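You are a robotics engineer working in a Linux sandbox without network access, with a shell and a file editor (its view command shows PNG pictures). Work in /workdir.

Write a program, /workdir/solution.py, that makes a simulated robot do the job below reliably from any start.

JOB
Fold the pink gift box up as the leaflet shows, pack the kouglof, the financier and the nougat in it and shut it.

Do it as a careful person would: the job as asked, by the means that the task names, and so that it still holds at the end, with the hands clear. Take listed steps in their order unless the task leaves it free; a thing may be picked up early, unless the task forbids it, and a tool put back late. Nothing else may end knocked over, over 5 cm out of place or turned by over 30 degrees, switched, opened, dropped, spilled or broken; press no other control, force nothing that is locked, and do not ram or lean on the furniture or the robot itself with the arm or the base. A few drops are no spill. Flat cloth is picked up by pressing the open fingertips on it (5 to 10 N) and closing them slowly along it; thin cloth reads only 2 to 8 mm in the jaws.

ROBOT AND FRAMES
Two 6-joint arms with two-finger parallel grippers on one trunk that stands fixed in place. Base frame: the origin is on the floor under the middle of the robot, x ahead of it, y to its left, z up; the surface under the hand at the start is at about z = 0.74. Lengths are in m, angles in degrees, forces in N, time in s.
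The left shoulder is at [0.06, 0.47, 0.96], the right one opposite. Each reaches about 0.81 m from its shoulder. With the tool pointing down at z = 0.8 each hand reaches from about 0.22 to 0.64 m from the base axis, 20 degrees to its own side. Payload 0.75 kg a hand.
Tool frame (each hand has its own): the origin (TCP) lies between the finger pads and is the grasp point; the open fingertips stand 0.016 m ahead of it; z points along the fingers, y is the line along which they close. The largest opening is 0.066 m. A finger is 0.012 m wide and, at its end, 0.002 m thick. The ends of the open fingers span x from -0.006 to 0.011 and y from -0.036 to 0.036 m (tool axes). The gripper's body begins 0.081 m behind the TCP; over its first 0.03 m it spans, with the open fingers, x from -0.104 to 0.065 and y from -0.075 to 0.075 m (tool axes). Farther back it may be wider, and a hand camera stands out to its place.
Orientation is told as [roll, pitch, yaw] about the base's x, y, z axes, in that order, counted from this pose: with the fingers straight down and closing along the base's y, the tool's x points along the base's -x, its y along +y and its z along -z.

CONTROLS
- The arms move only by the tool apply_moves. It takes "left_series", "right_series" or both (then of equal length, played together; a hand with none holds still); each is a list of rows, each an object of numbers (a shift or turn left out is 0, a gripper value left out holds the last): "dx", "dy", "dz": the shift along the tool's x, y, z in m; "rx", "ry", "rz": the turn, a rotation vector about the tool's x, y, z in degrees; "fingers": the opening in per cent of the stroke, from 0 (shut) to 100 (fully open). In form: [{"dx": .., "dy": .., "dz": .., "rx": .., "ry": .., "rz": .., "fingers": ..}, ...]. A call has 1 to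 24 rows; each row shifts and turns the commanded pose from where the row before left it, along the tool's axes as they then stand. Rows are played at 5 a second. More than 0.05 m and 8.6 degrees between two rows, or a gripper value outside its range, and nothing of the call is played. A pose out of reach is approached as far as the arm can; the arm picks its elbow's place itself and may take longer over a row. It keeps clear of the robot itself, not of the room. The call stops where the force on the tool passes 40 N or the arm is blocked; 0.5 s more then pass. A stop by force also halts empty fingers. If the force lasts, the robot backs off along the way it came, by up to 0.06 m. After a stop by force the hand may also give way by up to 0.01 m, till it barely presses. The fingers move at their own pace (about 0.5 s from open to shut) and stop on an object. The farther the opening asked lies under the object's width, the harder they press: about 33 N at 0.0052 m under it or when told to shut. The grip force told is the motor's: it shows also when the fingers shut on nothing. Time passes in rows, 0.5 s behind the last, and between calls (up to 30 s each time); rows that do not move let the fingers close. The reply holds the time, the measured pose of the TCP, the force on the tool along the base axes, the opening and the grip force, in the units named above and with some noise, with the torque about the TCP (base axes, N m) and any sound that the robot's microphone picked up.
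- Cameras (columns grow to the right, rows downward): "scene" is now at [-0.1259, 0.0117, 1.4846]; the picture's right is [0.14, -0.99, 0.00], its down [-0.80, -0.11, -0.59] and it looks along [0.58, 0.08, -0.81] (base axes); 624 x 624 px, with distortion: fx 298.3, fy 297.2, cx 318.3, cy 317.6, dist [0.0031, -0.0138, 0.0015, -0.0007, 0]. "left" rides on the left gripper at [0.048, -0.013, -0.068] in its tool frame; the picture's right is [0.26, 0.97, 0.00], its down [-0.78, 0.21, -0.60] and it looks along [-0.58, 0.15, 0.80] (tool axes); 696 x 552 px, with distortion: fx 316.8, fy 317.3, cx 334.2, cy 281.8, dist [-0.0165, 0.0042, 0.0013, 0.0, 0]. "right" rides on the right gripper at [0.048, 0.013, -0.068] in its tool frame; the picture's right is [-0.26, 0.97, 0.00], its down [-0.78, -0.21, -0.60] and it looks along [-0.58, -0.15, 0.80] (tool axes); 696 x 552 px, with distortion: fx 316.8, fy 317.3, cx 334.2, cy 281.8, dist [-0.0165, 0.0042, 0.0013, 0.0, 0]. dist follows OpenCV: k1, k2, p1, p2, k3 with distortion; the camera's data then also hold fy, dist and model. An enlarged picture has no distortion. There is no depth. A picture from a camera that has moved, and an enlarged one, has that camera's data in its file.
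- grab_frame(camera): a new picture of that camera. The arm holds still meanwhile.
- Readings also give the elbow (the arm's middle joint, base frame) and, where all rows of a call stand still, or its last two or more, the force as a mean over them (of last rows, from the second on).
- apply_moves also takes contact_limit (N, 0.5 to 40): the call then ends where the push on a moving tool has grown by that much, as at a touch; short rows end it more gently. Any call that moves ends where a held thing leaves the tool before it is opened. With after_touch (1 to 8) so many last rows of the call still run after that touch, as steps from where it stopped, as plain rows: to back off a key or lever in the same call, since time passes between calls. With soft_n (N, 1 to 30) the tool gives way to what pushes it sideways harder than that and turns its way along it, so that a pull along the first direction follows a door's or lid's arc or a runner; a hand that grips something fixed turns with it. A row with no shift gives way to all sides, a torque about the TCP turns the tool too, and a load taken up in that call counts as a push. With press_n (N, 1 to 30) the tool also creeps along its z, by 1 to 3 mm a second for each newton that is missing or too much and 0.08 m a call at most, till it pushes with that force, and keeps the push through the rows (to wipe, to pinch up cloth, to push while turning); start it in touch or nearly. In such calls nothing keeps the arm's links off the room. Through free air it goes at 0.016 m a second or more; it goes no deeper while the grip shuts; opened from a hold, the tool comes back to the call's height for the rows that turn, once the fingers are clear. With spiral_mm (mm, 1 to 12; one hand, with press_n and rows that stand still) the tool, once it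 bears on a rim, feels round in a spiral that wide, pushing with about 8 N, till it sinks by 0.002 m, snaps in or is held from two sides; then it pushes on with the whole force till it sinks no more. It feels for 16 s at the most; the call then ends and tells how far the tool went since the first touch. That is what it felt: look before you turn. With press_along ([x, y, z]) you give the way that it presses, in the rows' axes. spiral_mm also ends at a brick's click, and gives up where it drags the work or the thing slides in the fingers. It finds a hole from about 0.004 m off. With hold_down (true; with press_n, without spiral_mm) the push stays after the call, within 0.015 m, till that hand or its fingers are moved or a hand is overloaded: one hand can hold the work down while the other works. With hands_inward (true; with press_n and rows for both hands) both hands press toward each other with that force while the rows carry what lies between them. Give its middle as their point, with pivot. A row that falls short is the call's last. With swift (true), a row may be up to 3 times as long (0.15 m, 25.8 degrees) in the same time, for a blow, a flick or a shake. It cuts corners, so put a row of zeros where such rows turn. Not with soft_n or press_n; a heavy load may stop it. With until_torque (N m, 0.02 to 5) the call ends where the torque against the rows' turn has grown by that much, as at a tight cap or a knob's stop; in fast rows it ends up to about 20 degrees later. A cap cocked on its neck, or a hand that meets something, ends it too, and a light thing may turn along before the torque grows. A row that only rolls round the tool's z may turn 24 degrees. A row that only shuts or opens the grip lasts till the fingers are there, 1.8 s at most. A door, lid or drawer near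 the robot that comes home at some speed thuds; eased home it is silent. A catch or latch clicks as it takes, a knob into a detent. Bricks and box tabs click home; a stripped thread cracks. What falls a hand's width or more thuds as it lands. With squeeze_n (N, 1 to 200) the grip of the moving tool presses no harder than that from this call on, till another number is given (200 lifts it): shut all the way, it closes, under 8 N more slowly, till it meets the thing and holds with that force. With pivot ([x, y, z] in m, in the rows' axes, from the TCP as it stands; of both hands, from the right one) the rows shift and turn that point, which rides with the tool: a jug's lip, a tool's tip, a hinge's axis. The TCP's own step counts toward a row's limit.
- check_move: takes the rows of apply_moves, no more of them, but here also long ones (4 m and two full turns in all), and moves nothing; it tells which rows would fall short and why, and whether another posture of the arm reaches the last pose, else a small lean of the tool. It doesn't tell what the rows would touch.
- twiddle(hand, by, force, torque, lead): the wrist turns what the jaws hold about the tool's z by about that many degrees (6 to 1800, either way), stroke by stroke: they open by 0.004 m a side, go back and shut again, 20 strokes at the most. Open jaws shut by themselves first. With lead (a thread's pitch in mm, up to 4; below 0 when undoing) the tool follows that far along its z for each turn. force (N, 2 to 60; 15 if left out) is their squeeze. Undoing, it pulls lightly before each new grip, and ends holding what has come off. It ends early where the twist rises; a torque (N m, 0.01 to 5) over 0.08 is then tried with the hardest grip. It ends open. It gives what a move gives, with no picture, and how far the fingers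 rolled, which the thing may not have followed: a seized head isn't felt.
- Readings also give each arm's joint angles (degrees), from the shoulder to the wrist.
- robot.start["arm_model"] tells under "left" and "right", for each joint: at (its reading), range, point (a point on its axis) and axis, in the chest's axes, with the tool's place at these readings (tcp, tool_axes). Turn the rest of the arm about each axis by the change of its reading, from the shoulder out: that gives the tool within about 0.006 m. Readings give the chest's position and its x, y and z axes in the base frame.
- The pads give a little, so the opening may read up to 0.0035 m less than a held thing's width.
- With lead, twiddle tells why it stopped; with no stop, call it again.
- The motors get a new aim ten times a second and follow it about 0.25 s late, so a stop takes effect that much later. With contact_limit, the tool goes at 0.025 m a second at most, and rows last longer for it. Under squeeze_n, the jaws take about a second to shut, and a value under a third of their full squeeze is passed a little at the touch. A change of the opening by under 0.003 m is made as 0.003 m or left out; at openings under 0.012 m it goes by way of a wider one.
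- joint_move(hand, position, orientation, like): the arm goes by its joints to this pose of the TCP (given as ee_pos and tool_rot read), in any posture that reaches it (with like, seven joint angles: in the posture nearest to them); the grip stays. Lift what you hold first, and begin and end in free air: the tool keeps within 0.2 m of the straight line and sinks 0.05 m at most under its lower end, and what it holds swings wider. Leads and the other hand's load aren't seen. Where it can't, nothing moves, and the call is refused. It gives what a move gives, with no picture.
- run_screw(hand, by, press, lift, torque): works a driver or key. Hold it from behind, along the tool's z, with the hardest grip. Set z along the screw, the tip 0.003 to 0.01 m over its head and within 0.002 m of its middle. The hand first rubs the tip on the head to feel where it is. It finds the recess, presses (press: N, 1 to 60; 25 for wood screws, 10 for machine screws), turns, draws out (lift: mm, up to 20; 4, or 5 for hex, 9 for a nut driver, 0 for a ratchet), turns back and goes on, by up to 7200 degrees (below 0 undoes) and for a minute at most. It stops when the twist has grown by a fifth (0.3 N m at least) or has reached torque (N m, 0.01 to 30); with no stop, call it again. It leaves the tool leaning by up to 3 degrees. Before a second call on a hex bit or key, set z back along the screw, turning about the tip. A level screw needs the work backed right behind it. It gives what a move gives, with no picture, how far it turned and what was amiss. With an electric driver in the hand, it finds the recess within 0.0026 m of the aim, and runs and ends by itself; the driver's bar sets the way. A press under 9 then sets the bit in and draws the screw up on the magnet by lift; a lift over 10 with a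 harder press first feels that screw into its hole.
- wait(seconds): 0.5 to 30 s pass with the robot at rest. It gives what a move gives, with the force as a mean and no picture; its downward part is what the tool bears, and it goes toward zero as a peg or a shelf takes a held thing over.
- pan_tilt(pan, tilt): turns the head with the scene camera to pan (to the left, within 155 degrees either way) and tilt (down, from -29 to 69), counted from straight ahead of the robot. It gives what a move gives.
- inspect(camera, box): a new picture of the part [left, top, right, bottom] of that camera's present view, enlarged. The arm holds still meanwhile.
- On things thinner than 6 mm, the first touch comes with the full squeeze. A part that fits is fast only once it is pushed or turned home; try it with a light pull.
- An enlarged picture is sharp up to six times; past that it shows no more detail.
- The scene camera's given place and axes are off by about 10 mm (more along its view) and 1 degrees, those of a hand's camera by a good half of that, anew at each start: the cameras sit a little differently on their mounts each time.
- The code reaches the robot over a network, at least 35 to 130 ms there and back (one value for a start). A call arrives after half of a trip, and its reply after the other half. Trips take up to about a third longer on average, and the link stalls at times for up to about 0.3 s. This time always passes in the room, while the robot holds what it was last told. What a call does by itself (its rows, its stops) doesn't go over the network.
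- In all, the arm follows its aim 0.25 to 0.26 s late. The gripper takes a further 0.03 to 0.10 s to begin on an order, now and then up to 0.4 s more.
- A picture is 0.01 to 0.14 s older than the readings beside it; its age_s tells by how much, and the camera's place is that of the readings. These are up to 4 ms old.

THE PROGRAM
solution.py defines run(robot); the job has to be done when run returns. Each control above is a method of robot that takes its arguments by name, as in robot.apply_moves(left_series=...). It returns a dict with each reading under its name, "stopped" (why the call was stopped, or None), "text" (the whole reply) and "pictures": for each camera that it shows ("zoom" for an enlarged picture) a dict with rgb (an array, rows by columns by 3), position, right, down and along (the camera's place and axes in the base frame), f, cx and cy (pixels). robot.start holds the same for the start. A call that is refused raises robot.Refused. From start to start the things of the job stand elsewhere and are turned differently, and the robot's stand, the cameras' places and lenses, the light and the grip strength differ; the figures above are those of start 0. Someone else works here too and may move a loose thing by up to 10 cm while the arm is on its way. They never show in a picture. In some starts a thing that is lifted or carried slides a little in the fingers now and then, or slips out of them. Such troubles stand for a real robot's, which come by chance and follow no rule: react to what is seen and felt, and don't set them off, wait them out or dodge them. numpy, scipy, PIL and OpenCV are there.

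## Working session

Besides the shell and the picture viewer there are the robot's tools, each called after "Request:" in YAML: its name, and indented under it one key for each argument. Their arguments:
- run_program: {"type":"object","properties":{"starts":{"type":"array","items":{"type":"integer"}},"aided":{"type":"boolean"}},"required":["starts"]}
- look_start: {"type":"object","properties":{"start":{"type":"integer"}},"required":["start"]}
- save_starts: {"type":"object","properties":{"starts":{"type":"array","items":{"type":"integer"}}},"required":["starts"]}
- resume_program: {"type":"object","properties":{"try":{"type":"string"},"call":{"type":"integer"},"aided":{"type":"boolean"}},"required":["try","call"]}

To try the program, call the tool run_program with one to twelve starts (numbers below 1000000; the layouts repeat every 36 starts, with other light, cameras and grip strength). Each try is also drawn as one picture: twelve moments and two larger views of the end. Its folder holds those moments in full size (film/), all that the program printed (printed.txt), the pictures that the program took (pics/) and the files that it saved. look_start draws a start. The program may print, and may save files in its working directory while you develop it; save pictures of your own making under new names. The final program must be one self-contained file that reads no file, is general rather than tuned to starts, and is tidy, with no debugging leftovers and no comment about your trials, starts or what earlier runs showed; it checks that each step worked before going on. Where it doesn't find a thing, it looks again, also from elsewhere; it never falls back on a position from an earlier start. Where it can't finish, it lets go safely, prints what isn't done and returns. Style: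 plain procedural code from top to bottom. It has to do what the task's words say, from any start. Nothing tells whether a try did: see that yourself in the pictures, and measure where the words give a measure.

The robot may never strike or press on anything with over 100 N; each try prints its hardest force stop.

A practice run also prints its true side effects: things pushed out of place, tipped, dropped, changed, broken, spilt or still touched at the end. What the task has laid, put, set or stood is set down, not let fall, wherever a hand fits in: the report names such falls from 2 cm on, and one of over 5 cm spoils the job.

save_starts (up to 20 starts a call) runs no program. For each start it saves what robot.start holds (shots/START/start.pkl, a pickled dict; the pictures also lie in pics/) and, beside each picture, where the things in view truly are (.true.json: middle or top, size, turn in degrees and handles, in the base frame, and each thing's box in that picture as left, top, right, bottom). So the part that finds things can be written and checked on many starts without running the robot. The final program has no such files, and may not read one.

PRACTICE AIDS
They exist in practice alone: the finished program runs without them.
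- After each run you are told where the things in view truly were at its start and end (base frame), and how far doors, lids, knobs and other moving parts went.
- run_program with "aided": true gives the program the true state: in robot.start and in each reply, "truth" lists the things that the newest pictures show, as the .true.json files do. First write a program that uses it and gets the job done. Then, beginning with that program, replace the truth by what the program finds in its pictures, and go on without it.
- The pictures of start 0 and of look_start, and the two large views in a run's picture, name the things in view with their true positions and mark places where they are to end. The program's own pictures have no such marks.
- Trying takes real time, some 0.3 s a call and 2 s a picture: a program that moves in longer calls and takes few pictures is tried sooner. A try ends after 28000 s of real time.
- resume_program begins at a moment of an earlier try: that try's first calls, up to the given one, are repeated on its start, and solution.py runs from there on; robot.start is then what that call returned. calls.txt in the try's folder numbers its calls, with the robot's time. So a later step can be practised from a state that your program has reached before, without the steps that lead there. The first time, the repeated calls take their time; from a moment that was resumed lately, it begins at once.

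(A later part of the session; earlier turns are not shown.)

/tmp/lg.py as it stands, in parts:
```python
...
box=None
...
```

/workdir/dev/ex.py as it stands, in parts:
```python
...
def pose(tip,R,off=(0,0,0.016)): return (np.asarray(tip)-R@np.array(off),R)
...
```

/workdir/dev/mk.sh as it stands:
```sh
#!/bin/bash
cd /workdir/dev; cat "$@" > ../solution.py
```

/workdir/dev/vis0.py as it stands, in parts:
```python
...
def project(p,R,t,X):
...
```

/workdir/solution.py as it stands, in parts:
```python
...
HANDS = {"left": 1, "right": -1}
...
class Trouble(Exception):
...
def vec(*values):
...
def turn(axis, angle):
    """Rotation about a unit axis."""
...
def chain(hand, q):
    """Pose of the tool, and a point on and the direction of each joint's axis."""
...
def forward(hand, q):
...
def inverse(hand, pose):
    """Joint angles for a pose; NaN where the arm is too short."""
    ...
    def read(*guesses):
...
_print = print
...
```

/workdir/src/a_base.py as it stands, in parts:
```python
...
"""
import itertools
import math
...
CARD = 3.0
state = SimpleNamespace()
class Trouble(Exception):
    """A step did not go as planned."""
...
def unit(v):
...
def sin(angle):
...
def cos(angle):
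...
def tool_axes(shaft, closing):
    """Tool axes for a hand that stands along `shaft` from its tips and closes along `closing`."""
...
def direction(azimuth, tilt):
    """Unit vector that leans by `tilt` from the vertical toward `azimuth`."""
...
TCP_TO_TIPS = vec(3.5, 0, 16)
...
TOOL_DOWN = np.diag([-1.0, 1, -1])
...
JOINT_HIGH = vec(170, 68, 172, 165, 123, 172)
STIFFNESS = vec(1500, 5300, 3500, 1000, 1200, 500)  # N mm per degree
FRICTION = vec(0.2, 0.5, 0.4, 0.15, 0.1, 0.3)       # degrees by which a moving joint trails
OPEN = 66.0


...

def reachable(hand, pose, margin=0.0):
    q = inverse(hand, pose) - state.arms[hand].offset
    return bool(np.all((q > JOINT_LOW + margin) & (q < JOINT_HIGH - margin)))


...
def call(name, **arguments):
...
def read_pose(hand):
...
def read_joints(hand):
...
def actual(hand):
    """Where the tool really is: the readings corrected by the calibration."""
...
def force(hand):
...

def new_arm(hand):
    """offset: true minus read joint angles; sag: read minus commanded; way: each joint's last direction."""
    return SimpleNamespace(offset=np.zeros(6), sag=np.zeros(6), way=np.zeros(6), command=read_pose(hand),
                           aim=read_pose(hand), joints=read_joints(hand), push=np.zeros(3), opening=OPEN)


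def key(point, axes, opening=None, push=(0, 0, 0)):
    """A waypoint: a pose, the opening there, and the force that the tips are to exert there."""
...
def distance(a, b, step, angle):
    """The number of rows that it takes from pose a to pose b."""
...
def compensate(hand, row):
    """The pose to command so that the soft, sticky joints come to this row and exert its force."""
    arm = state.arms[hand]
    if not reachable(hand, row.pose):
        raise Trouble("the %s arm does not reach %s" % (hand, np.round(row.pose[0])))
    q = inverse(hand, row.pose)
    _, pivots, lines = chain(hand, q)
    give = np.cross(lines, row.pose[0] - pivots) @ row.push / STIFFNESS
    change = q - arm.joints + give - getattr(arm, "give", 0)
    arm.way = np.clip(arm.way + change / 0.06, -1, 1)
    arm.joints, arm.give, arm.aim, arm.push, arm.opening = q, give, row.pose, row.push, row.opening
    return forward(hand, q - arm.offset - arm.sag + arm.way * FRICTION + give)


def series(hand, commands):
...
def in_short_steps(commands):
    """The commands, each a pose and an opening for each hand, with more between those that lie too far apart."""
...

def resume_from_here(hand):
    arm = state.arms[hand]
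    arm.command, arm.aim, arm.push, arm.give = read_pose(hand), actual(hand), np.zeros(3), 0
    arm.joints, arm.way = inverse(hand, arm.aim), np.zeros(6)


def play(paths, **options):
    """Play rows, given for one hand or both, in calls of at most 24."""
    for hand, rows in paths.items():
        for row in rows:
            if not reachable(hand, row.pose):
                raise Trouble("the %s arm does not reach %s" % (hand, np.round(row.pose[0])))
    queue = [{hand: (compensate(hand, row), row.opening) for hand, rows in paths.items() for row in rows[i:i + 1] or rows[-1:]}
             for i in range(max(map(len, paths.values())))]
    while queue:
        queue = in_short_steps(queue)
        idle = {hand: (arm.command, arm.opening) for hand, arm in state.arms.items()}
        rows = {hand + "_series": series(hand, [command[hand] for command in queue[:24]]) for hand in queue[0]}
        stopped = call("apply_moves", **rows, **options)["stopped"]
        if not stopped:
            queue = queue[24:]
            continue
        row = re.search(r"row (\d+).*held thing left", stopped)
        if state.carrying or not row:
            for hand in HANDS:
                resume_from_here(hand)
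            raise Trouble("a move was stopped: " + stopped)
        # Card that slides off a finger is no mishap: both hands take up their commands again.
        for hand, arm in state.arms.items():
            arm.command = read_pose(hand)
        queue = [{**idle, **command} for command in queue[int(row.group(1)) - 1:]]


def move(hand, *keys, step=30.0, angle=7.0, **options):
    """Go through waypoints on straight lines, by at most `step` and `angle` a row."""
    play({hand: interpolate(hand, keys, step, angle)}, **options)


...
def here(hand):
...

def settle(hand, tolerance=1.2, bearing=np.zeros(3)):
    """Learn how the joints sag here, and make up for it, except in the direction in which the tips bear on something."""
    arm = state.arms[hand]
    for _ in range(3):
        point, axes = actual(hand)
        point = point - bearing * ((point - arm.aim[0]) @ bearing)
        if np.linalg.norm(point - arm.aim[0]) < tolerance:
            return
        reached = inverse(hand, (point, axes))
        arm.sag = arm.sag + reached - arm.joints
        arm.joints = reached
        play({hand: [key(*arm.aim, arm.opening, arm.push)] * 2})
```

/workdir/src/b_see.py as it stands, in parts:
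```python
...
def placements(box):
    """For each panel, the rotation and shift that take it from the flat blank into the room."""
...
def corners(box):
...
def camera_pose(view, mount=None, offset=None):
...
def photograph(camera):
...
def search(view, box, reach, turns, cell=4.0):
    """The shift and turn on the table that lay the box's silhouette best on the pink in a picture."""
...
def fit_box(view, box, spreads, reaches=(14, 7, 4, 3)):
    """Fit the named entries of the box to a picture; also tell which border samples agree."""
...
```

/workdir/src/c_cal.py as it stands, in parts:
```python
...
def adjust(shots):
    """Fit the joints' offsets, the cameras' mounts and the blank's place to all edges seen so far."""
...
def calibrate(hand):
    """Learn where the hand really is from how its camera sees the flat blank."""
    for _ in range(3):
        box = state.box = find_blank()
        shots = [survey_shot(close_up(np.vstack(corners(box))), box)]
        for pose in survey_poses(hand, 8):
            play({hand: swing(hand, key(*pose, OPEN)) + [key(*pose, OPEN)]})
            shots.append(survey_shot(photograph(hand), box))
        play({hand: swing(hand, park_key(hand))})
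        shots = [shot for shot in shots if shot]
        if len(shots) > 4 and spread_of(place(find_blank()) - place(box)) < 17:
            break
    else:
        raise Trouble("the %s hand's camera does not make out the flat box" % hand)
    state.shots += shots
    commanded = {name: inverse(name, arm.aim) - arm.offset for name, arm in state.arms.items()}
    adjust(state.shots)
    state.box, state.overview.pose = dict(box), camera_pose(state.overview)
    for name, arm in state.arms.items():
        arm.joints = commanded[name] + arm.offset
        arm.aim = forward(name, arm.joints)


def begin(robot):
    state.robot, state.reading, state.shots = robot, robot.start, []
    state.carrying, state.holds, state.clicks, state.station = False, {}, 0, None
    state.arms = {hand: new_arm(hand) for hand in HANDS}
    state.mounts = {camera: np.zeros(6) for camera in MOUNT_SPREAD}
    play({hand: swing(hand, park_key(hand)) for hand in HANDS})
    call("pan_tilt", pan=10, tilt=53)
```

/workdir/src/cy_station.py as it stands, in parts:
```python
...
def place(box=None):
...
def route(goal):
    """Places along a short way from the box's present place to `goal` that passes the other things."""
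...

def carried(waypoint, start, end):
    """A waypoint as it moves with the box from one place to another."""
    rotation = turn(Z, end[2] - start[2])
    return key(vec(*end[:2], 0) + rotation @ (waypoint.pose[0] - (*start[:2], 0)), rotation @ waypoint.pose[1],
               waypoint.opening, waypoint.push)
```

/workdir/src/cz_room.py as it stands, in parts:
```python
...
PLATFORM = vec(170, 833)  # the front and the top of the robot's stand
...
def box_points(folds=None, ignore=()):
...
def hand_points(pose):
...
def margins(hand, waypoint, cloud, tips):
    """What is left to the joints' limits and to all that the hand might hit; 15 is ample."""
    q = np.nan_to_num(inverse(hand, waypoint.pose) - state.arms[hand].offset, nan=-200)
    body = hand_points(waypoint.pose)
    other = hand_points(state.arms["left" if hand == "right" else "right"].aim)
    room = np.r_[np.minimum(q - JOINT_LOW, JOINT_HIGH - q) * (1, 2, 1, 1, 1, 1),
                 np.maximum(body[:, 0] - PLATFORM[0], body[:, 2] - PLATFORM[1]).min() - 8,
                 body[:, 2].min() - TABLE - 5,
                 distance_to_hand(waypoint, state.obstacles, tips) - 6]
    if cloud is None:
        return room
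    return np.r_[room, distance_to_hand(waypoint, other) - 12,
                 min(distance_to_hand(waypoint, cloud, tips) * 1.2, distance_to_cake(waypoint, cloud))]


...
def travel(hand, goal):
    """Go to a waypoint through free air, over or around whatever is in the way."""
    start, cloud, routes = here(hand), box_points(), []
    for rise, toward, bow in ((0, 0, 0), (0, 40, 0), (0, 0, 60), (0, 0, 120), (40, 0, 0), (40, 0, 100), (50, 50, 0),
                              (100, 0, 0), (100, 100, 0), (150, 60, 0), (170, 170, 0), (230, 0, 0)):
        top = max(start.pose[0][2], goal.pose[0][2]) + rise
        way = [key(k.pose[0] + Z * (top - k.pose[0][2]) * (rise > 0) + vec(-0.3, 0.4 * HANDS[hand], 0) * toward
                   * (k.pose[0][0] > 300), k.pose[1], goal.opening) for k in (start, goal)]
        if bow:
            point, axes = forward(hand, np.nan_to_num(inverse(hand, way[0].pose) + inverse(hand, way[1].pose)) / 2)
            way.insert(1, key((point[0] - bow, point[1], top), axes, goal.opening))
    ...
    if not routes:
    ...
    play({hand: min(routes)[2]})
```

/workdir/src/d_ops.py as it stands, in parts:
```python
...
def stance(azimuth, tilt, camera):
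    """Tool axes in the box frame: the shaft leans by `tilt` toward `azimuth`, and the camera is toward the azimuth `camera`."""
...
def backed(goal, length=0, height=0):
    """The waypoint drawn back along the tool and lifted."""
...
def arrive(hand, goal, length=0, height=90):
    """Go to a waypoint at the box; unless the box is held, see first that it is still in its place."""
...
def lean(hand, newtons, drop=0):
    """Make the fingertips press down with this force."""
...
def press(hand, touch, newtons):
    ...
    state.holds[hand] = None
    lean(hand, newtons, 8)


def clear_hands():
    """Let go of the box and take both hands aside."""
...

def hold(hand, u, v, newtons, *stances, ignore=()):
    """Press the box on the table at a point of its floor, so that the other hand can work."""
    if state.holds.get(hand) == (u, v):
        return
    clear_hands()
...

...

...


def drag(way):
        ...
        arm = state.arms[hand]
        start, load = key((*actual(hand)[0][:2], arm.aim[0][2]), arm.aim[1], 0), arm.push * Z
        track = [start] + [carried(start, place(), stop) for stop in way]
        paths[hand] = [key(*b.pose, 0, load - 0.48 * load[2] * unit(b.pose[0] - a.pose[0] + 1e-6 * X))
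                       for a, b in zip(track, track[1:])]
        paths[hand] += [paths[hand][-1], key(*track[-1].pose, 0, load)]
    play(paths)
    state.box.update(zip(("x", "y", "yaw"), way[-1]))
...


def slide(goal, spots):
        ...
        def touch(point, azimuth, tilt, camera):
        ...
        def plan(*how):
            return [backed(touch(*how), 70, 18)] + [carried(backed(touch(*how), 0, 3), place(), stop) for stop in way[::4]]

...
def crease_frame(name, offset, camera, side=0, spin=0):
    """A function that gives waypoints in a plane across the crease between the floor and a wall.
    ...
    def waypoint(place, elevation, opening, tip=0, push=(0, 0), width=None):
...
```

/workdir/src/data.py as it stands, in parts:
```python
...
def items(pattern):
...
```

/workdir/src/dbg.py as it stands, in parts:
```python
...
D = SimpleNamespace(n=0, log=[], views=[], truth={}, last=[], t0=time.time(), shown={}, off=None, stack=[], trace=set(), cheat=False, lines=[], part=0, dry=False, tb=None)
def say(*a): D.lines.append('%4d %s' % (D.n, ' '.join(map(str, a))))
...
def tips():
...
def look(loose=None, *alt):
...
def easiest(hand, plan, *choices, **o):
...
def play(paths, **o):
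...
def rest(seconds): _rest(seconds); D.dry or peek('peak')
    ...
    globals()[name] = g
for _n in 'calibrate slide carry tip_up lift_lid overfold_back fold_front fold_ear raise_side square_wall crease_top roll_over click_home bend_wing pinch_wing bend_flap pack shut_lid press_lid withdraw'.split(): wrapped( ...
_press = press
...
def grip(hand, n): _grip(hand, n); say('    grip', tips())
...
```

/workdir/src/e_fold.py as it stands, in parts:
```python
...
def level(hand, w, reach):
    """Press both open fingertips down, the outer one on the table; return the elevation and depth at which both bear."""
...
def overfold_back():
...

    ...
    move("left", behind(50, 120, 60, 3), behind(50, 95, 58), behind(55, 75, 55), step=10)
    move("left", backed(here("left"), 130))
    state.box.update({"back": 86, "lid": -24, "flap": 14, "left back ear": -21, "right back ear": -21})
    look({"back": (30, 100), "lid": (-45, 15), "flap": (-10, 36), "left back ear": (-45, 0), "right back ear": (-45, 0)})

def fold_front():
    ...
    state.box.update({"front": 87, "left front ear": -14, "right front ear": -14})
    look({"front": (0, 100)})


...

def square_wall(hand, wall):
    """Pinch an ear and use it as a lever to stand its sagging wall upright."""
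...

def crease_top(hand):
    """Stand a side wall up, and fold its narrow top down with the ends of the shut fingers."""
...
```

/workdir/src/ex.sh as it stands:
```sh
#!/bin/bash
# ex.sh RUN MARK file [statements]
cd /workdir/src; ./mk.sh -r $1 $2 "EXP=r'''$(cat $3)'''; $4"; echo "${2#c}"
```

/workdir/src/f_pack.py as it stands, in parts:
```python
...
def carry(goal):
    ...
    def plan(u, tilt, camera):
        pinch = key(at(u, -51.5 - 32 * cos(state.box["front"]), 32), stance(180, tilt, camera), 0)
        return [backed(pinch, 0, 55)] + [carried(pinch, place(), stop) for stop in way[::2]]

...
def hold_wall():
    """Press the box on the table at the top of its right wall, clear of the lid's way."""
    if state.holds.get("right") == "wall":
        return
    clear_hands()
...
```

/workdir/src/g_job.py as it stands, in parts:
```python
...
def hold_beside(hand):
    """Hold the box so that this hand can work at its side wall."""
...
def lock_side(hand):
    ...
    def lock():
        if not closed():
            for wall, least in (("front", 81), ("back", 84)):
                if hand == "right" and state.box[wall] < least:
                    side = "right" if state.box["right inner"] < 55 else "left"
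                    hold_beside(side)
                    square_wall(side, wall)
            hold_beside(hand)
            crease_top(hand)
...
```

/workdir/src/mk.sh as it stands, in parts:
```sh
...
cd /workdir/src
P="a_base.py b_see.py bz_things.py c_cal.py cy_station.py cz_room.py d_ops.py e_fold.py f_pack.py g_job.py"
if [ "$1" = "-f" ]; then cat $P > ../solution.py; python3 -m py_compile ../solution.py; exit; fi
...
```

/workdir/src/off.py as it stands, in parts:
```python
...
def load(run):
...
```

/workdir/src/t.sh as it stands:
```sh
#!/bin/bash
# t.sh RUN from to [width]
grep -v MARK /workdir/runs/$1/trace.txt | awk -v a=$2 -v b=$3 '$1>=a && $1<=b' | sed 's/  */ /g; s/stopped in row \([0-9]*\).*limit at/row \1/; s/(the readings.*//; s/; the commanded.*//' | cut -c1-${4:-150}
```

```bash
cd /workdir/src; cat > /tmp/fr3.py <<'E'
import sys,os,pickle,glob
os.chdir('/tmp'); exec(open('/workdir/solution.py').read())
R=pickle.load(open('/tmp/R.pkl','rb'))
def lever(h,q):
    (p,a),piv,lines=chain(h,q); return np.cross(lines,(p-a[:,2]*140)-piv)[:,2]/300
for run,last in (('080_start10',720),('080_start13',500),('080_start16',380),('/080_start5',300),('071_start13',300),('071_start10',300),('/071_start8',400)):
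  for h in HANDS:
    S=[x for x in R if x['run']==run and x['h']==h and x['free'] and x['z']>10 and x['n']<(min(last,640) if h=='right' else last) and (x['stack'] or [''])[0] not in ('withdraw',)]
    if len(S)<50: continue
    P=[forward(h,x['qc']) for x in S]; G=np.array([lever(h,x['qr']) for x in S]); W=np.array([x['way'] for x in S]); QR=np.array([x['qr'] for x in S])
    Js=[]
    for q in QR:
        (p,a),piv,lines=chain(h,q); Js.append(np.cross(lines,p-piv).T*np.pi/180)
    Js=np.array(Js); o=vec(350,100*HANDS[h],980)
    def res(x):
        Rm=turn(x[3:6],1)
        QC=np.array([inverse(h,(o+Rm@(p-o)+x[:3],Rm@a)) for p,a in P])
        return np.nan_to_num(QR-QC-(x[6:12]*G-x[12:18]*W))
    s=least_squares(lambda x:np.r_[(res(x)*(2,2,2,.7,1,.5)).ravel(),x[6:12]*.3],np.zeros(18),loss='soft_l1',f_scale=.4,max_nfev=15)
    r=res(s.x); e=np.einsum('nij,nj->ni',Js,r); f=lambda v:' '.join('%.2f'%y for y in v)
    _print(run[-9:],h[0],len(S),'T',np.round(s.x[:6],1),'g',f(s.x[7:11]),'F',f(s.x[12:]),'mad',f(np.median(abs(r),0)),'mm',np.round(np.percentile(abs(e),85,axis=0),1))
E
python3 /tmp/fr3.py
```

```text
0_start10 l 196 T [ 0.7 -1.3 11.2 -1.3 -0.8  0. ] g -0.74 -0.55 -1.34 -0.99 F 0.28 0.63 0.48 0.17 0.15 0.30 mad 0.12 0.14 0.15 0.20 0.18 0.22 mm [1.7 1.8 2.1]
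0_start10 r 130 T [ 0.7  0.8  6.3  0.2 -1.  -0. ] g -0.74 -0.42 -1.45 -1.19 F 0.22 0.71 0.50 0.19 0.11 0.36 mad 0.05 0.18 0.18 0.15 0.16 0.21 mm [1.5 1.5 2.3]
0_start13 l 125 T [-1.  -1.7  9.4 -0.6 -1.3 -0.2] g -0.78 -0.55 -2.36 -1.16 F 0.23 0.60 0.38 0.10 0.11 0.30 mad 0.13 0.16 0.17 0.22 0.20 0.26 mm [1.6 1.4 1.8]
0_start13 r 102 T [ 1.3  0.2 10.7  1.4 -1.1  0.1] g -0.67 -0.64 -3.36 0.44 F 0.24 0.77 0.46 0.12 0.12 0.34 mad 0.08 0.26 0.31 0.25 0.25 0.26 mm [2.1 1.6 2.6]
0_start16 l 105 T [ 1.1 -0.5  5.7 -0.4 -0.7 -0.1] g -0.60 -0.55 -0.24 -0.43 F 0.31 0.61 0.40 0.17 0.14 0.28 mad 0.13 0.15 0.16 0.15 0.19 0.22 mm [2.1 2.  2.1]
0_start16 r 63 T [ 0.2  1.6  9.7  1.1 -0.9  0. ] g -0.61 -0.62 0.17 -0.33 F 0.17 0.76 0.35 0.10 0.13 0.13 mad 0.11 0.16 0.27 0.24 0.21 0.28 mm [2.1 2.1 3.2]
80_start5 l 80 T [ 1.4 -1.1  8.1 -1.1 -0.4  0.1] g -0.63 -0.33 -0.38 -1.06 F 0.18 0.71 0.43 0.14 0.18 0.31 mad 0.12 0.11 0.29 0.10 0.25 0.18 mm [2.7 2.  2.6]
1_start13 l 79 T [ 1.6 -0.6  8.2 -0.7 -1.   0.1] g -0.75 -0.36 -0.97 -0.99 F 0.29 0.67 0.40 0.13 0.18 0.39 mad 0.10 0.12 0.14 0.17 0.19 0.22 mm [1.7 1.4 1.5]
1_start10 l 80 T [ 0.7  0.1 10.1 -1.3 -0.6 -0. ] g -0.65 -0.47 -0.59 -0.37 F 0.28 0.61 0.43 0.16 0.13 0.32 mad 0.09 0.14 0.16 0.13 0.13 0.19 mm [1.4 1.6 1.5]
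71_start8 l 109 T [ 0.4 -1.4  9.9 -0.9 -0.9 -0. ] g -0.75 -0.52 -1.06 -1.51 F 0.26 0.61 0.40 0.17 0.18 0.32 mad 0.09 0.14 0.16 0.15 0.19 0.19 mm [1.5 1.6 2.2]
71_start8 r 66 T [-0.1  1.7 10.5  1.2 -0.7 -0.1] g -0.75 -0.46 -1.12 -0.89 F 0.29 0.66 0.43 0.17 0.19 0.30 mad 0.12 0.23 0.26 0.21 0.17 0.30 mm [2.3 1.2 2.9]
```

```bash
cd /workdir/src; python3 - <<'E'
import re
def sub(f,a,b,n=1):
    s=open(f).read(); assert s.count(a)>=1,(f,a); assert n!=1 or s.count(a)==1,(f,a,s.count(a)); open(f,'w').write(s.replace(a,b))
open('/tmp/sub.py','w').write('''def sub(f,a,b,n=1):
    f='/workdir/src/'+f; s=open(f).read(); assert s.count(a)>=1,(f,a); assert n!=1 or s.count(a)==1,(f,a,s.count(a)); open(f,'w').write(s.replace(a,b))
def between(f,a,b,new):
    f='/workdir/src/'+f; s=open(f).read(); i=s.index(a); j=s.index(b,i+1) if b else len(s); open(f,'w').write(s[:i]+new+s[j:])
''')
sub('a_base.py','''STIFFNESS = vec(1500, 5300, 3500, 1000, 1200, 500)  # N mm per degree
FRICTION = vec(0.2, 0.5, 0.4, 0.15, 0.1, 0.3)       # degrees by which a moving joint trails
''','''STIFFNESS = vec(1500, 5300, 3500, 1000, 1200, 500)  # N mm per degree
FRICTION = vec(0.25, 0.66, 0.43, 0.15, 0.15, 0.3)   # degrees by which a moving joint trails
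DROOP = vec(0, 2.3, 1.7, 3.3, 3.2, 0) / 1000        # degrees by which a joint sinks per mm of lever to the hand
''')
sub('a_base.py','''def reachable(hand''','''def deflection(hand, q, push):
    """By how much each joint's command has to lead for the hand to bear its own weight and to exert a force."""
    (point, axes), pivots, lines = chain(hand, q)
    return (DROOP * np.cross(lines, point - 140 * axes[:, 2] - pivots)[:, 2]
            + np.cross(lines, point - pivots) @ push / STIFFNESS)


def reachable(hand''')
sub('a_base.py','''def new_arm(hand):
    """offset: true minus read joint angles; sag: read minus commanded; way: each joint's last direction."""
    return SimpleNamespace(offset=np.zeros(6), sag=np.zeros(6), way=np.zeros(6), command=read_pose(hand),
                           aim=read_pose(hand), joints=read_joints(hand), push=np.zeros(3), opening=OPEN)
''','''def resume_from_here(hand):
    """Take the arm's present pose as its aim.

    offset: true minus read joint angles; sag: what the joints' model misses; way: each joint's last direction.
    """
    arm, read = state.arms[hand], read_joints(hand)
    arm.push, arm.sag, arm.way = np.zeros(3), np.zeros(6), np.zeros(6)
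    lead = deflection(hand, read, arm.push)
    arm.command, arm.aim, arm.joints = forward(hand, read + lead), actual(hand), read + arm.offset + lead
''')
sub('a_base.py','''    _, pivots, lines = chain(hand, q)
    give = np.cross(lines, row.pose[0] - pivots) @ row.push / STIFFNESS
    change = q - arm.joints + give - getattr(arm, "give", 0)
    arm.way = np.clip(arm.way + change / 0.06, -1, 1)
    arm.joints, arm.give, arm.aim, arm.push, arm.opening = q, give, row.pose, row.push, row.opening
    return forward(hand, q - arm.offset - arm.sag + arm.way * FRICTION + give)
''','''    q = q + deflection(hand, q, row.push) - arm.sag
    arm.way = np.clip(arm.way + (q - arm.joints) / 0.06, -1, 1)
    arm.joints, arm.aim, arm.push, arm.opening = q, row.pose, row.push, row.opening
    return forward(hand, q - arm.offset + arm.way * FRICTION)
''')
sub('a_base.py','''def resume_from_here(hand):
    arm = state.arms[hand]
    arm.command, arm.aim, arm.push, arm.give = read_pose(hand), actual(hand), np.zeros(3), 0
    arm.joints, arm.way = inverse(hand, arm.aim), np.zeros(6)
''','''def anchor(hand):
    """Give the command anew as an absolute pose, since the robot changes it at a stop or near its own body."""
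    arm = state.arms[hand]
    if distance(actual(hand), arm.aim, 9, 3) > 1:
        resume_from_here(hand)
    point, axes = arm.command
    with contextlib.suppress(state.robot.Refused):
        call("joint_move", hand=hand, position=((point - axes @ TCP_TO_TIPS) / 1000).tolist(), like=state.reading[hand + "_joint angles"],
             orientation=Rotation.from_matrix(axes @ TOOL_DOWN).as_euler("xyz", degrees=True).tolist())
''')
sub('a_base.py','import itertools','import contextlib\nimport itertools')
sub('a_base.py','''        reached = inverse(hand, (point, axes))
        arm.sag = arm.sag + reached - arm.joints
        arm.joints = reached
''','''        arm.sag = arm.sag + inverse(hand, (point, axes)) - inverse(hand, arm.aim)
''')
sub('c_cal.py','''    commanded = {name: inverse(name, arm.aim) - arm.offset for name, arm in state.arms.items()}
    adjust(state.shots)
    state.box, state.overview.pose = dict(box), camera_pose(state.overview)
    for name, arm in state.arms.items():
        arm.joints = commanded[name] + arm.offset
        arm.aim = forward(name, arm.joints)
''','''    adjust(state.shots)
    state.box, state.overview.pose = dict(box), camera_pose(state.overview)
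    for name in HANDS:
        resume_from_here(name)
        anchor(name)
''')
sub('c_cal.py','''    state.arms = {hand: new_arm(hand) for hand in HANDS}
''','''    state.arms = {hand: SimpleNamespace(offset=np.zeros(6), opening=OPEN) for hand in HANDS}
    for hand in HANDS:
        resume_from_here(hand)
''')
E
grep -n "arm.joints\|new_arm\|\.give" *.py | grep -v "^a_base"; grep -h "STOP" ../runs/080_start*/trace.txt | cut -c1-260 | sort | uniq | head -5
cat > /tmp/e1.py <<'E'
def show(t): say(t,state.reading['clock'],*[np.round(read_pose(h)[0]-state.arms[h].command[0],1) for h in HANDS],tips())
show('start')
for h in ('left',):
    anchor(h); show('anchor'); say(state.reading['text'][:200])
    anchor(h); show('anchor')
clear_hands()
for h in HANDS:
    resume_from_here(h); anchor(h); show('anchor')
    for p,az,t in (((330,200,900),0,20),((350,100,850),90,30),((350,100,900),90,30),((330,60,880),0,10),((330,90,880),0,10)):
        travel(h,key(vec(*p)*(1,HANDS[h],1),stance(az+180*(h=='left'),t,0),0)); say(h,np.round(actual(h)[0]-state.arms[h].aim[0],1))
        settle(h); say(D.n,np.round(actual(h)[0]-state.arms[h].aim[0],1)); state.arms[h].sag*=0
    clear_hands()
E
./ex.sh 080_start8 s3 /tmp/e1.py "QUIET=3000"
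```

```text
remark.py:13:    a.joints=inverse(h,aim); _,pv,ln=chain(h,a.joints); a.give=np.cross(ln,aim[0]-pv)@push/STIFFNESS
 125     STOP stopped in row 3 (left hand): the held thing left the tool; the commanded pose is now the measured one
 149     STOP stopped in row 2 (left hand): the force on the tool passed its limit at 40 N (the readings are from after the stop); the commanded pose is now the measured one
 169     STOP stopped in row 4 (left hand): the force on the tool passed its limit at 40 N (the readings are from after the stop); the commanded pose is now the measured one
 191     STOP stopped in row 4 (left hand): the force on the tool passed its limit at 40 N (the readings are from after the stop); the commanded pose is now the measured one
 211     STOP stopped in row 4 (left hand): the force on the tool passed its limit at 40 N (the readings are from after the stop); the commanded pose is now the measured one
 135 MARK s3 call 135 clock 235.2 real 322
s3
```

Request:
resume_program:
  try: "080_start8"
  call: 135
  aided: true

```text
start 8: the program ran to its end; ended at 317 s after 43 calls; force stops 0; side effects: none; picture: runs/082_start8/film.png
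truly, at the start (base frame, m): pink gift box middle [0.377, 0.146, 0.741], turned -91.0 degrees; kouglof middle [0.586, -0.151, 0.755], turned 110.0 degrees; pink gift box inside top [0.381, 0.146, 0.743], turned -91.0 degrees; financier middle [0.51, -0.178, 0.753], turned 110.0 degrees; nougat middle [0.435, -0.205, 0.754], turned 110.0 degrees; pink gift box front wall middle [0.297, 0.148, 0.741], turned to 0.0 degrees (shut 90.0, open 0.0); pink gift box right front ear middle [0.295, 0.021, 0.741], turned to -0.0 degrees (shut 90.0, open 0.0); pink gift box back wall middle [0.458, 0.145, 0.741], turned to -0.0 degrees (shut 90.0, open 0.0); pink gift box left front ear middle [0.3, 0.275, 0.741], turned to -0.0 degrees (shut 90.0, open 0.0); pink gift box right outer wall middle [0.374, 0.009, 0.741], turned to -0.0 degrees (shut 90.0, open 0.0); pink gift box right inner wall middle [0.373, -0.055, 0.741], turned to 0.0 degrees (shut 90.0, open 0.0); pink gift box left outer wall middle [0.38, 0.284, 0.741], turned to -0.0 degrees (shut 90.0, open 0.0); pink gift box right wall top middle [0.374, -0.023, 0.741], turned to -0.0 degrees (shut 90.0, open 0.0); pink gift box right back ear middle [0.454, 0.018, 0.741], turned to 0.0 degrees (shut 90.0, open 0.0); pink gift box left wall top middle [0.38, 0.316, 0.741], turned to -0.0 degrees (shut 90.0, open 0.0); pink gift box left back ear middle [0.458, 0.272, 0.741], turned to 0.0 degrees (shut 90.0, open 0.0)
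truly, at the end (base frame, m): pink gift box middle [0.31, 0.204, 0.741], turned -65.0 degrees; kouglof middle [0.586, -0.151, 0.755], turned 110.0 degrees; pink gift box inside top [0.314, 0.206, 0.743], turned -65.0 degrees; financier middle [0.51, -0.178, 0.753], turned 110.0 degrees; nougat middle [0.435, -0.205, 0.754], turned 110.0 degrees; pink gift box left lid wing middle [0.333, 0.345, 0.843], turned to 0.1 degrees (shut 90.0, open 0.0); pink gift box tuck flap middle [0.409, 0.251, 0.912], turned to 15.6 degrees (shut 90.0, open 0.0); pink gift box left back ear middle [0.312, 0.344, 0.768], turned to -18.8 degrees (shut 90.0, open 0.0); pink gift box left inner wall middle [0.225, 0.386, 0.741], turned to -0.0 degrees (shut 90.0, open 0.0); pink gift box left wall top middle [0.238, 0.358, 0.742], turned to -0.0 degrees (shut 90.0, open 0.0); pink gift box lid middle [0.383, 0.238, 0.843], turned to -24.3 degrees (shut 90.0, open 0.0); pink gift box left outer wall middle [0.252, 0.329, 0.742], turned to 0.0 degrees (shut 90.0, open 0.0); twine spool middle [0.465, -0.39, 0.757], turned 180.0 degrees; pink gift box back wall middle [0.359, 0.227, 0.771], turned to 85.6 degrees (shut 90.0, open 0.0); pink gift box front wall middle [0.238, 0.17, 0.742], turned to 0.0 degrees (shut 90.0, open 0.0); pink gift box right lid wing middle [0.433, 0.131, 0.843], turned to -1.4 degrees (shut 90.0, open 0.0)
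truly, parts that move: pink gift box front wall turns from 90 (shut) to 0 (open) degrees: 0 at the start, 0 to 0 on the way, 0 at the end; pink gift box right front ear turns from 90 (shut) to 0 (open) degrees: -0 at the start, -0 to -0 on the way, 0 at the end; pink gift box back wall turns from 90 (shut) to 0 (open) degrees: -0 at the start, -0 to 85.7 on the way, 85.6 at the end; pink gift box left front ear turns from 90 (shut) to 0 (open) degrees: -0 at the start, -0 to -0 on the way, -0 at the end; pink gift box right outer wall turns from 90 (shut) to 0 (open) degrees: -0 at the start, -0 to -0 on the way, 0 at the end; pink gift box right inner wall turns from 90 (shut) to 0 (open) degrees: 0 at the start, 0 to 0 on the way, -0 at the end; pink gift box left outer wall turns from 90 (shut) to 0 (open) degrees: -0 at the start, -0 to -0 on the way, 0 at the end; pink gift box right wall top turns from 90 (shut) to 0 (open) degrees: -0 at the start, -0 to 0.3 on the way, 0.3 at the end
start 235.3 [-2.5 -5.2  1.2] [18.2 23.7 50.1] l[3 163 149 e 0 -1 2 F -4 -3 0 g45] r[88 -22 3 e 3 -4 -1 F 2 -1 24 g0]
anchor 236.2 [-2.1 -2.2 -4. ] [18.2 23.7 50.1] l[0 164 144 e -2 1 -4 F 1 -0 1 g45] r[88 -22 3 e 3 -4 -1 F 2 -0 25 g0]
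clock: 236.2
left_ee_pos: [0.4704, 0.2749, 0.8969]
left_tool_rot: [-35.1, 1.0, -68.0]
left_ft_force: [-0.2, -0.7, 0.6]
left_moment: [-0.03, -0.03, -0.03]
left_finger_gap: 0.0449
left_finger_force: 0.0
anchor 237.0 [-2.2 -1.6 -4.9] [18.2 23.7 50.1] l[-0 165 143 e -3 1 -4 F -1 0 2 g45] r[88 -22 3 e 3 -4 -1 F 2 -1 25 g0]
anchor 247.7 [-1.8  0.3 -4.3] [ 0.3  3.1 -0.1] 
left [-0.3  0.3 -0.9]
143 [-0.3  0.3 -0.9]
left [-0.1  0.9 -1.3]
149 [0.6 1.  0.2]
left [ 0.5  0.6 -1.3]
153 [-1.3  0.2 -0.9]
left [-0.4  0.  -1.1]
156 [-0.4  0.  -1.1]
left [ 1.3 -0.9 -0.2]
160 [-1.  -0.9 -0.1]
anchor 292.6 [-0.2 -1.6 -2.3] [-2.  -0.4 -4.2] 
right [-0.3 -1.1 -1.4]
166 [ 0.7 -0.2  3.2]
right [ 0.6 -1.3  0.4]
168 [0.5 0.5 0.1]
right [-0.7 -0.6 -2.1]
172 [-0.7  0.2 -0.7]
right [ 0.2 -0.5 -0.2]
173 [ 0.2 -0.5 -0.2]
right [1.1 0.8 0.6]
177 [ 0.  -0.5 -0.3]
```

```bash
cd /workdir/src; cat > /tmp/p1.py <<'E'
exec(open('/tmp/sub.py').read())
sub('a_base.py','''    lead = deflection(hand, read, arm.push)
''','''    lead = deflection(hand, read, arm.push) * (hand not in state.holds)
''')
between('a_base.py','''    while queue:
''','''def move(hand''','''    while queue:
        queue, before = in_short_steps(queue), {hand: vars(arm).copy() for hand, arm in state.arms.items()}
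        rows = {hand + "_series": series(hand, [command[hand] for command in queue[:24]]) for hand in queue[0]}
        stopped = call("apply_moves", **rows, **options)["stopped"]
        if not stopped:
            queue = queue[24:]
            continue
        for hand in HANDS:
            resume_from_here(hand)
        row = re.search(r"row (\\d+).*held thing left", stopped)
        if state.carrying or not row:
            raise Trouble("a move was stopped: " + stopped)
        # Card that slides off a finger is no mishap: the other hand takes up its hold again, and the move goes on.
        for hand, arm in state.arms.items():
            vars(arm).update(before[hand], command=arm.command)
        idle = {hand: (arm["command"], arm["opening"]) for hand, arm in before.items() if hand not in paths}
        waiting = {hand: (state.arms[hand].command, opening) for hand, (_, opening) in queue[int(row.group(1)) - 1].items()}
        queue = [{**idle, **command} for command in [waiting] * 3 + queue[int(row.group(1)) - 1:]]


''')
between('a_base.py','def settle(','\0' if 0 else None,'''def settle(hand, tolerance=1.8, bearing=np.zeros(3)):
    """Make up for what the joints' model misses here, except in the direction in which the tips bear on something."""
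    arm = state.arms[hand]
    for _ in range(3):
        point, axes = actual(hand)
        point = point - bearing * ((point - arm.aim[0]) @ bearing)
        if np.linalg.norm(point - arm.aim[0]) < tolerance:
            return
        arm.sag = arm.sag + 0.7 * (inverse(hand, (point, axes)) - inverse(hand, arm.aim))
        play({hand: [key(*arm.aim, arm.opening, arm.push)] * 2})
''')
sub('cz_room.py','''    start, cloud, routes = here(hand), box_points(), []
''','''    anchor(hand)
    state.arms[hand].sag = np.zeros(6)
    start, cloud, routes = here(hand), box_points(), []
''')
sub('cz_room.py','''    body = hand_points(waypoint.pose)
    other =''','''    body = hand_points(waypoint.pose)
    commanded = hand_points(forward(hand, q + state.arms[hand].offset + deflection(hand, q, waypoint.push))) if waypoint.push.any() else body
    other =''')
sub('cz_room.py','np.maximum(body[:, 0] - PLATFORM[0], body[:, 2] - PLATFORM[1]).min() - 8,','np.maximum(commanded[:, 0] - PLATFORM[0], commanded[:, 2] - PLATFORM[1]).min() - 12,')
sub('cy_station.py','''def carried(waypoint, start, end):
    """A waypoint as it moves with the box from one place to another."""
    rotation = turn(Z, end[2] - start[2])
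    return key(vec(*end[:2], 0) + rotation @ (waypoint.pose[0] - (*start[:2], 0)), rotation @ waypoint.pose[1],
               waypoint.opening, waypoint.push)
''','''def carried(waypoint, way, newtons=0):
    """The waypoints of a hand that moves with the box along a way, pressing it on the table with some force."""
    start, track = place(), [waypoint]
    for stop in way:
        rotation = turn(Z, stop[2] - start[2])
        point = vec(*stop[:2], 0) + rotation @ (waypoint.pose[0] - (*start[:2], 0))
        onward = point - track[-1].pose[0]
        track.append(key(point, rotation @ waypoint.pose[1], waypoint.opening,
                         newtons * (0.48 * onward / (np.linalg.norm(onward) + 1e-3) - Z)))
    return track[1:]
''')
sub('d_ops.py','''        start, load = key((*actual(hand)[0][:2], arm.aim[0][2]), arm.aim[1], 0), arm.push * Z
        track = [start] + [carried(start, place(), stop) for stop in way]
        paths[hand] = [key(*b.pose, 0, load - 0.48 * load[2] * unit(b.pose[0] - a.pose[0] + 1e-6 * X))
                       for a, b in zip(track, track[1:])]
        paths[hand] += [paths[hand][-1], key(*track[-1].pose, 0, load)]
''','''        track = carried(key((*actual(hand)[0][:2], arm.aim[0][2]), arm.aim[1], 0), way, -arm.push[2])
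        paths[hand] = track + [track[-1], key(*track[-1].pose, 0, arm.push * Z)]
''')
sub('d_ops.py','[carried(backed(touch(*how), 0, 3), place(), stop) for stop in way[::4]]','carried(backed(touch(*how), 0, 3), way[::3], 22)')
sub('f_pack.py','[carried(pinch, place(), stop) for stop in way[::2]]','carried(pinch, way[::2])')
sub('f_pack.py','''    clear_hands()
    look()
    way = route(goal)
''','''    clear_hands()
    look({"front": (65, 98)})
    way = route(goal)
''')
sub('d_ops.py','''def hold(hand, u, v''','''def holding(hand, spot):
    """Whether a hand has been set on this spot of the box and still presses there."""
    arm = state.arms[hand]
    return (state.holds.get(hand) == spot and force(hand)[2] - arm.idle > 12
            and np.linalg.norm(actual(hand)[0] - arm.held_at) < 5)


def hold(hand, u, v''')
sub('d_ops.py','    if state.holds.get(hand) == (u, v):\n','    if holding(hand, (u, v)):\n')
sub('f_pack.py','    if state.holds.get("right") == "wall":\n','    if holding("right", "wall"):\n')
sub('d_ops.py','''    lean(hand, newtons, 8)
''','''    lean(hand, newtons, 8)
    state.arms[hand].held_at = actual(hand)[0]
''')
sub('e_fold.py','''    move("left", backed(here("left"), 130))
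''','''    move("left", backed(here("left"), 130))
    clear_hands()
''')
sub('e_fold.py','''    look({"front": (0, 100)})
''','''    look({"front": (0, 100), "left front ear": (-24, 3), "right front ear": (-24, 3)}, {"left front ear": 0, "right front ear": 0})
''')
sub('g_job.py','''            for wall, least in (("front", 81), ("back", 84)):
                if hand == "right" and state.box[wall] < least:
                    side = "right" if state.box["right inner"] < 55 else "left"
                    hold_beside(side)
                    square_wall(side, wall)
''','''            if hand == "right" and state.box["back"] < 84:
                side = "right" if state.box["right inner"] < 55 else "left"
                hold_beside(side)
                square_back(side)
''')
between('e_fold.py','def square_wall','def crease_top','''def square_back(hand):
    """Pinch an ear and use it as a lever to stand the sagging back wall upright."""
    name, out, start = hand + " back ear", -HANDS[hand], state.box["back"]

    def spot(angle):
        axes, shift = placements({**state.box, "back": angle})[name]
        return shift + axes @ vec(out * 134, 78, CARD / 2), axes

    def plan(slant, sign):
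        def pinched(angle, opening, newtons=0):
            point, axes = spot(angle)
            return key(point, tool_axes(axes @ vec(out * sin(slant), cos(slant), 0), sign * axes[:, 2]), opening,
                       newtons * unit(spot(angle + 1)[0] - point))

        return [backed(pinched(start, 30), 55), pinched(start, 30), pinched(95, 0, 13), pinched(88, 0), pinched(88, 24)]

    keys = plan(*easiest(hand, plan, (20, 10, 30, 0, 45), (1, -1), ignore=[name]))
    arrive(hand, keys[0], 0, 20)
    move(hand, keys[1], step=15)
    grip(hand, 15)
    move(hand, keys[2], keys[2], step=3, angle=4)
    rest(8)
    move(hand, *keys[3:], keys[4], backed(keys[4], 70), step=15, squeeze_n=200)
    state.box["back"] = 87
    look({"back": (70, 95)})


''')
sub('dbg.py','square_wall','square_back')
sub('c_cal.py','SimpleNamespace(offset=np.zeros(6), opening=OPEN)','SimpleNamespace(offset=np.zeros(6), opening=OPEN, idle=0, held_at=0)')
E
python3 /tmp/p1.py; cat dry.py | head -60; ./t.sh 080_start5 66 125; python3 /tmp/lg.py 080_start5 76 100 left | cut -c1-100
```

```text
# kinematic dry run of ../solution.py over layouts.  usage: dry.py "starts"
import sys,os,json,glob
os.chdir('/tmp'); exec(open('/workdir/solution.py').read())
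def layout(s):
    T={}
    for f in glob.glob('/workdir/shots/%d/pics/*.true.json'%s):
        for t in json.load(open(f))['things']: T[t['name']]=t
    return T
SLATE={0:(435,670),1:(485,470),2:(435,450),3:(485,620),4:(435,520),5:(535,520),6:(435,490),7:(385,520),8:(535,550),9:(435,620),10:(385,520),11:(485,620),12:(435,520),13:(535,670),14:(435,570),15:(435,620),16:(485,670),17:(385,520),18:(435,670),19:(435,670)}
def fplay(paths,**o):
    for h,rows in paths.items():
        for r in rows:
            if not reachable(h,r.pose): raise Trouble('%s unreachable %s in %s q %s'%(h,np.round(r.pose[0]),D.stack,np.round(inverse(h,r.pose))))
        a=state.arms[h]; a.aim,a.push,a.opening=r.pose,r.push,r.opening
        if D.stack and _inspect.stack(0)[2].function=='move':
            m=np.min([margins(h,k,None,22) for k in rows[::2]],axis=0); bad=' '.join('%s %.0f'%(n,v) for n,v in zip(MN,m) if v<1 and n!='table')
            if bad: say('    move',h[0],_inspect.stack(0)[3].function,bad)
_play=fplay; nop=lambda *a,**k:None
actual=lambda h:state.arms[h].aim; force=lambda h:-state.arms[h].push; settle=insist=look=_rest=nop; D.dry=True
gap=lambda h:{'pack':50}.get(D.stack[-1] if D.stack else '',3)
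def lean(h,n,drop=0): move(h,key(state.arms[h].aim[0]-Z*drop,state.arms[h].aim[1],None,Z*(2-n)))
def level(h,w,r): arrive(h,w((r,8),86,OPEN,1)); return 87,0
_sc=scoop
def scoop(*a):
    global gap
    g=gap; gap=lambda h:60
    try:_sc(*a)
    finally: gap=g
_look=look
_ch=click_home
def click_home(h): _ch(h); state.clicks+=1
def begin(r): state.arms={h:SimpleNamespace(offset=np.zeros(6),aim=park_key(h).pose,opening=OPEN,push=np.zeros(3)) for h in HANDS}; state.holds={}; state.carrying=False; state.reading={}; state.clicks=0; state.station=None
def calibrate(h):
    if h=='left': b=T['pink gift box']; state.box=flat_box(b['centre'][0]*1000,b['centre'][1]*1000,b['yaw'])
    survey_poses(h,8)
def survey_table():
    f=T['financier']; c=vec(*f['centre'][:2],0)*1000+Z*745; sx,sy=SLATE[S]
    state.dish=np.r_[filled(c,118,270,f['yaw']),filled(c+20*Z,64,216,f['yaw'])]; state.leaflet=sx+190
    state.fixtures=np.r_[filled(vec(sx,sy-52,745),310,84,0),[(state.leaflet+.2*z,y,TABLE+z) for y in range(sy-680,sy-200,15) for z in range(0,281,20)]]; state.obstacles=np.r_[state.fixtures,state.dish]
def find_cake(n):
    return state.cakes.setdefault(n,SimpleNamespace(foot=vec(*T[n]['centre'][:2],0)*1000+Z*DISH_TOP,yaw=T[n]['yaw']))
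def hover_over(n):
    a,b=plan_cake(n); c=box_points(); note('right','take tilt %.0f'%np.degrees(np.arccos(-a.pose[1][2,2])),[a],c,12,5); note('right','give',[b],c,12,3); travel('right',backed(a,0,50)); return a,b
print=lambda *a:say('PRINT',*a)
for S in eval(sys.argv[1]):
    T=layout(S)
    if 'slate platter' in T: SLATE[S]=tuple(int(round(x*1000)) for x in T['slate platter']['centre'][:2])
    D.lines=[]; D.stack=[]; t0=time.time(); run(None); out=[]; op=''
    for l in D.lines:
        l=' '.join(l.split()[1:]); w=l.split()[0]
        if w in('slide','carry'): out.append(w[0]+l[l.index('['):].replace('.','').replace(' ',',')); op=w
        elif w in('plan','move') or w=='PRINT' and 'END' not in l:
            x='%s:%s'%(op,l.replace('plan ','') if os.environ.get('V') or w!='plan' else l.split()[1]+('T' if 'travel' in l else '')+l.split('|')[1])
            if x not in out: out.append(x)
        elif w not in('pressed','grip','==','PRINT'): op=l.replace('left','l').replace('right','r').replace(' ','.')
    _print(S,*out,'(%.0fs)'%(time.time()-t0),sep=' ; ',flush=True)
 77 pressed r[88 -25 2 e 2 -5 -1 F -0 1 20 g0]
 78 tip_up left flap
 99 look (321 205 -63) | q 0.85 
 99 tip_up left flap
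 117 look (321 205 -63) | q 0.86 
 117 tip_up left flap
79 tip_up at -19.1 230.1 98.9 e 0.9 -2.8 -2.9 rot -0.4 0.1 0.0 F -2.5 -3.3 -0.5 M -14 40 g 66.0/66 s
80 tip_up at -18.2 230.4 10.7 e 1.8 -2.5 -1.1 rot -0.5 0.3 -0.2 F 0.0 -0.4 1.2 M -18 31 g 66.0/66 sa
81 tip_up at -22.1 231.7 7.2 e -2.1 -1.2 -4.6 rot -0.3 0.2 -0.2 F 2.3 2.1 -2.9 M -31 4 g 66.0/66 sag
82 tip_up at -21.6 234.0 12.7 e -1.6 1.1 0.9 rot 0.1 0.2 0.3 F 0.9 0.5 -1.1 M -14 40 g 66.0/66 sag 0
83 tip_up at -15.2 233.5 14.3 e 4.8 0.6 2.5 rot 0.5 -0.7 -0.1 F -2.9 -2.8 1.2 M 59 -40 g 66.0/66 sag
84 tip_up at -16.9 231.9 3.4 e 3.1 -1.0 -0.9 rot 0.5 -0.2 -0.9 F 1.5 -0.2 18.2 M 412 344 g 65.8/66 s
85 tip_up at -16.9 231.8 3.2 e 3.1 -1.1 -1.1 rot 0.6 -0.3 -1.0 F 1.2 0.5 20.3 M 469 439 g 65.8/66 sa
86 tip_up at -16.7 231.9 3.3 e 3.3 -0.9 -0.1 rot 0.5 -0.4 -0.6 F 1.1 3.0 13.8 M 354 317 g 65.8/66 sa
87 tip_up at -16.7 231.8 2.9 e 3.3 -1.0 1.9 rot 0.5 -0.1 -0.5 F 1.6 1.3 19.8 M 384 447 g 65.8/66 sag
88 tip_up at -16.6 231.9 2.8 e 3.4 -1.0 2.9 rot 0.3 -0.2 -0.4 F 0.5 1.3 17.9 M 411 479 g 65.8/66 sag
89 tip_up at -16.6 231.8 2.6 e 3.4 -1.0 4.2 rot 0.4 -0.4 -0.4 F 0.1 -1.0 18.8 M 312 549 g 65.8/66 sa
90 tip_up at -16.5 231.9 2.6 e 3.5 -0.9 5.5 rot 0.1 -0.4 -0.4 F 0.1 -1.1 20.3 M 361 558 g 65.8/66 sa
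91 tip_up at -16.7 232.2 1.9 e 3.3 -0.6 5.8 rot 0.6 -0.2 -0.2 F -0.1 -0.9 20.1 M 392 577 g 65.8/66 s
92 tip_up at -16.6 232.3 1.8 e 3.4 -0.5 6.7 rot 0.4 -0.4 -0.2 F -0.8 -0.7 23.1 M 191 530 g 65.8/66 s
93 tip_up at -16.7 232.3 1.9 e 3.3 -0.5 7.1 rot 0.1 -0.6 -0.2 F -0.8 -0.9 21.9 M -53 348 g 65.8/66 s
94 tip_up at -16.7 232.3 1.9 e 3.3 -0.5 7.6 rot -0.3 -0.7 -0.2 F -1.2 -0.9 23.3 M -705 -124 g 65.8/6
95 tip_up at -11.8 226.1 2.1 e 8.2 -4.2 4.3 rot 0.1 -1.0 -0.2 F 2.4 1.5 17.4 M -374 -129 g 49.8/49 s
96 tip_up at -10.7 224.9 3.4 e 9.3 -4.3 3.3 rot -0.2 -1.3 -0.3 F 4.8 2.6 16.2 M -383 -192 g 46.7/47 
97 tip_up at -14.5 222.7 11.4 e 5.5 -0.3 -0.8 rot 0.2 -0.6 -0.3 F 2.3 1.8 -2.2 M 5 -13 g 65.8/66 sag
98 tip_up at -20.9 232.2 47.8 e -0.9 -0.6 -3.7 rot 0.1 -0.2 -0.0 F 0.2 -0.2 -1.1 M 36 -18 g 65.8/66 
100 tip_up at -22.4 233.4 97.2 e -2.4 0.5 -4.6 rot -0.1 -0.2 0.3 F 0.5 -0.6 -1.7 M 53 18 g 65.8/66 s
```

```bash
cd /workdir/src; python3 /tmp/lg.py 080_start10 76 92 left | cut -c1-95 | tail -9; cat > /tmp/e1.py <<'E'
import PIL.Image
for a in state.arms.values(): a.held_at=0
resume_from_here('left'); anchor('left')
def local(tag):
    v=photograph('left'); b=fit_box(v,state.box,{'x':10,'y':10,'yaw':1},(40,24,14,7,4))[0]
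    say(tag,'local shift uv',np.round(turn(Z,state.box['yaw']).T@(place(b)-place())*1,1),tips())
    im=v.rgb.astype('u1').copy()
    for c in corners(state.box): cv2.polylines(im,[np.round(project(v,c)).astype(np.int32)],True,(0,0,255),1)
    return im
w=crease_frame("back", -20, 180); ims=[]
travel('left',backed(w((214.3,8),86,OPEN,1),0,90)); ims.append(local('hover'))
e,d=level('left',w,214.3); say('level',e,d); ims.append(local('level'))
PIL.Image.fromarray(np.hstack(ims)).save('x.png')
E
./ex.sh 080_start5 c78 /tmp/e1.py "QUIET=3000"
```

```text
83 tip_up at -22.0 231.3 2.1 e -2.0 -1.5 -2.2 rot -0.2 0.1 -0.4 F 1.2 1.1 15.3 M 488 66 g 65.7/
84 tip_up at -22.1 231.2 2.1 e -2.1 -1.7 -2.2 rot -0.1 0.1 -0.5 F 2.9 0.4 15.1 M 558 -32 g 65.7
85 tip_up at -22.0 231.4 1.7 e -2.0 -1.5 -0.3 rot -0.2 0.2 -0.4 F 0.5 0.2 18.1 M 550 54 g 65.4/
86 tip_up at -21.7 231.2 0.9 e -1.7 -1.7 0.4 rot -0.1 0.1 -0.2 F -0.5 0.4 20.1 M 573 75 g 65.4/
87 tip_up at -21.7 231.1 0.8 e -1.7 -1.7 1.3 rot -0.2 0.3 -0.2 F 0.6 1.6 18.3 M -337 55 g 65.4/
88 tip_up at -22.8 232.9 1.4 e -2.8 2.7 1.7 rot 0.3 -0.2 0.1 F 2.7 5.8 10.0 M -133 -51 g 53.8/4
89 tip_up at -23.5 234.9 4.5 e -3.5 5.7 0.9 rot -0.1 -0.3 0.7 F 3.5 7.2 10.8 M -361 34 g 48.9/4
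90 tip_up at -15.3 227.6 15.8 e 4.7 3.4 3.6 rot 0.4 -0.8 -0.0 F 3.1 1.4 -1.5 M 25 -37 g 65.8/66
91 tip_up at -22.0 232.7 50.8 e -2.0 -0.1 -0.7 rot -0.1 -0.2 0.3 F -0.0 -0.8 -1.3 M 38 -34 g 65
78
```

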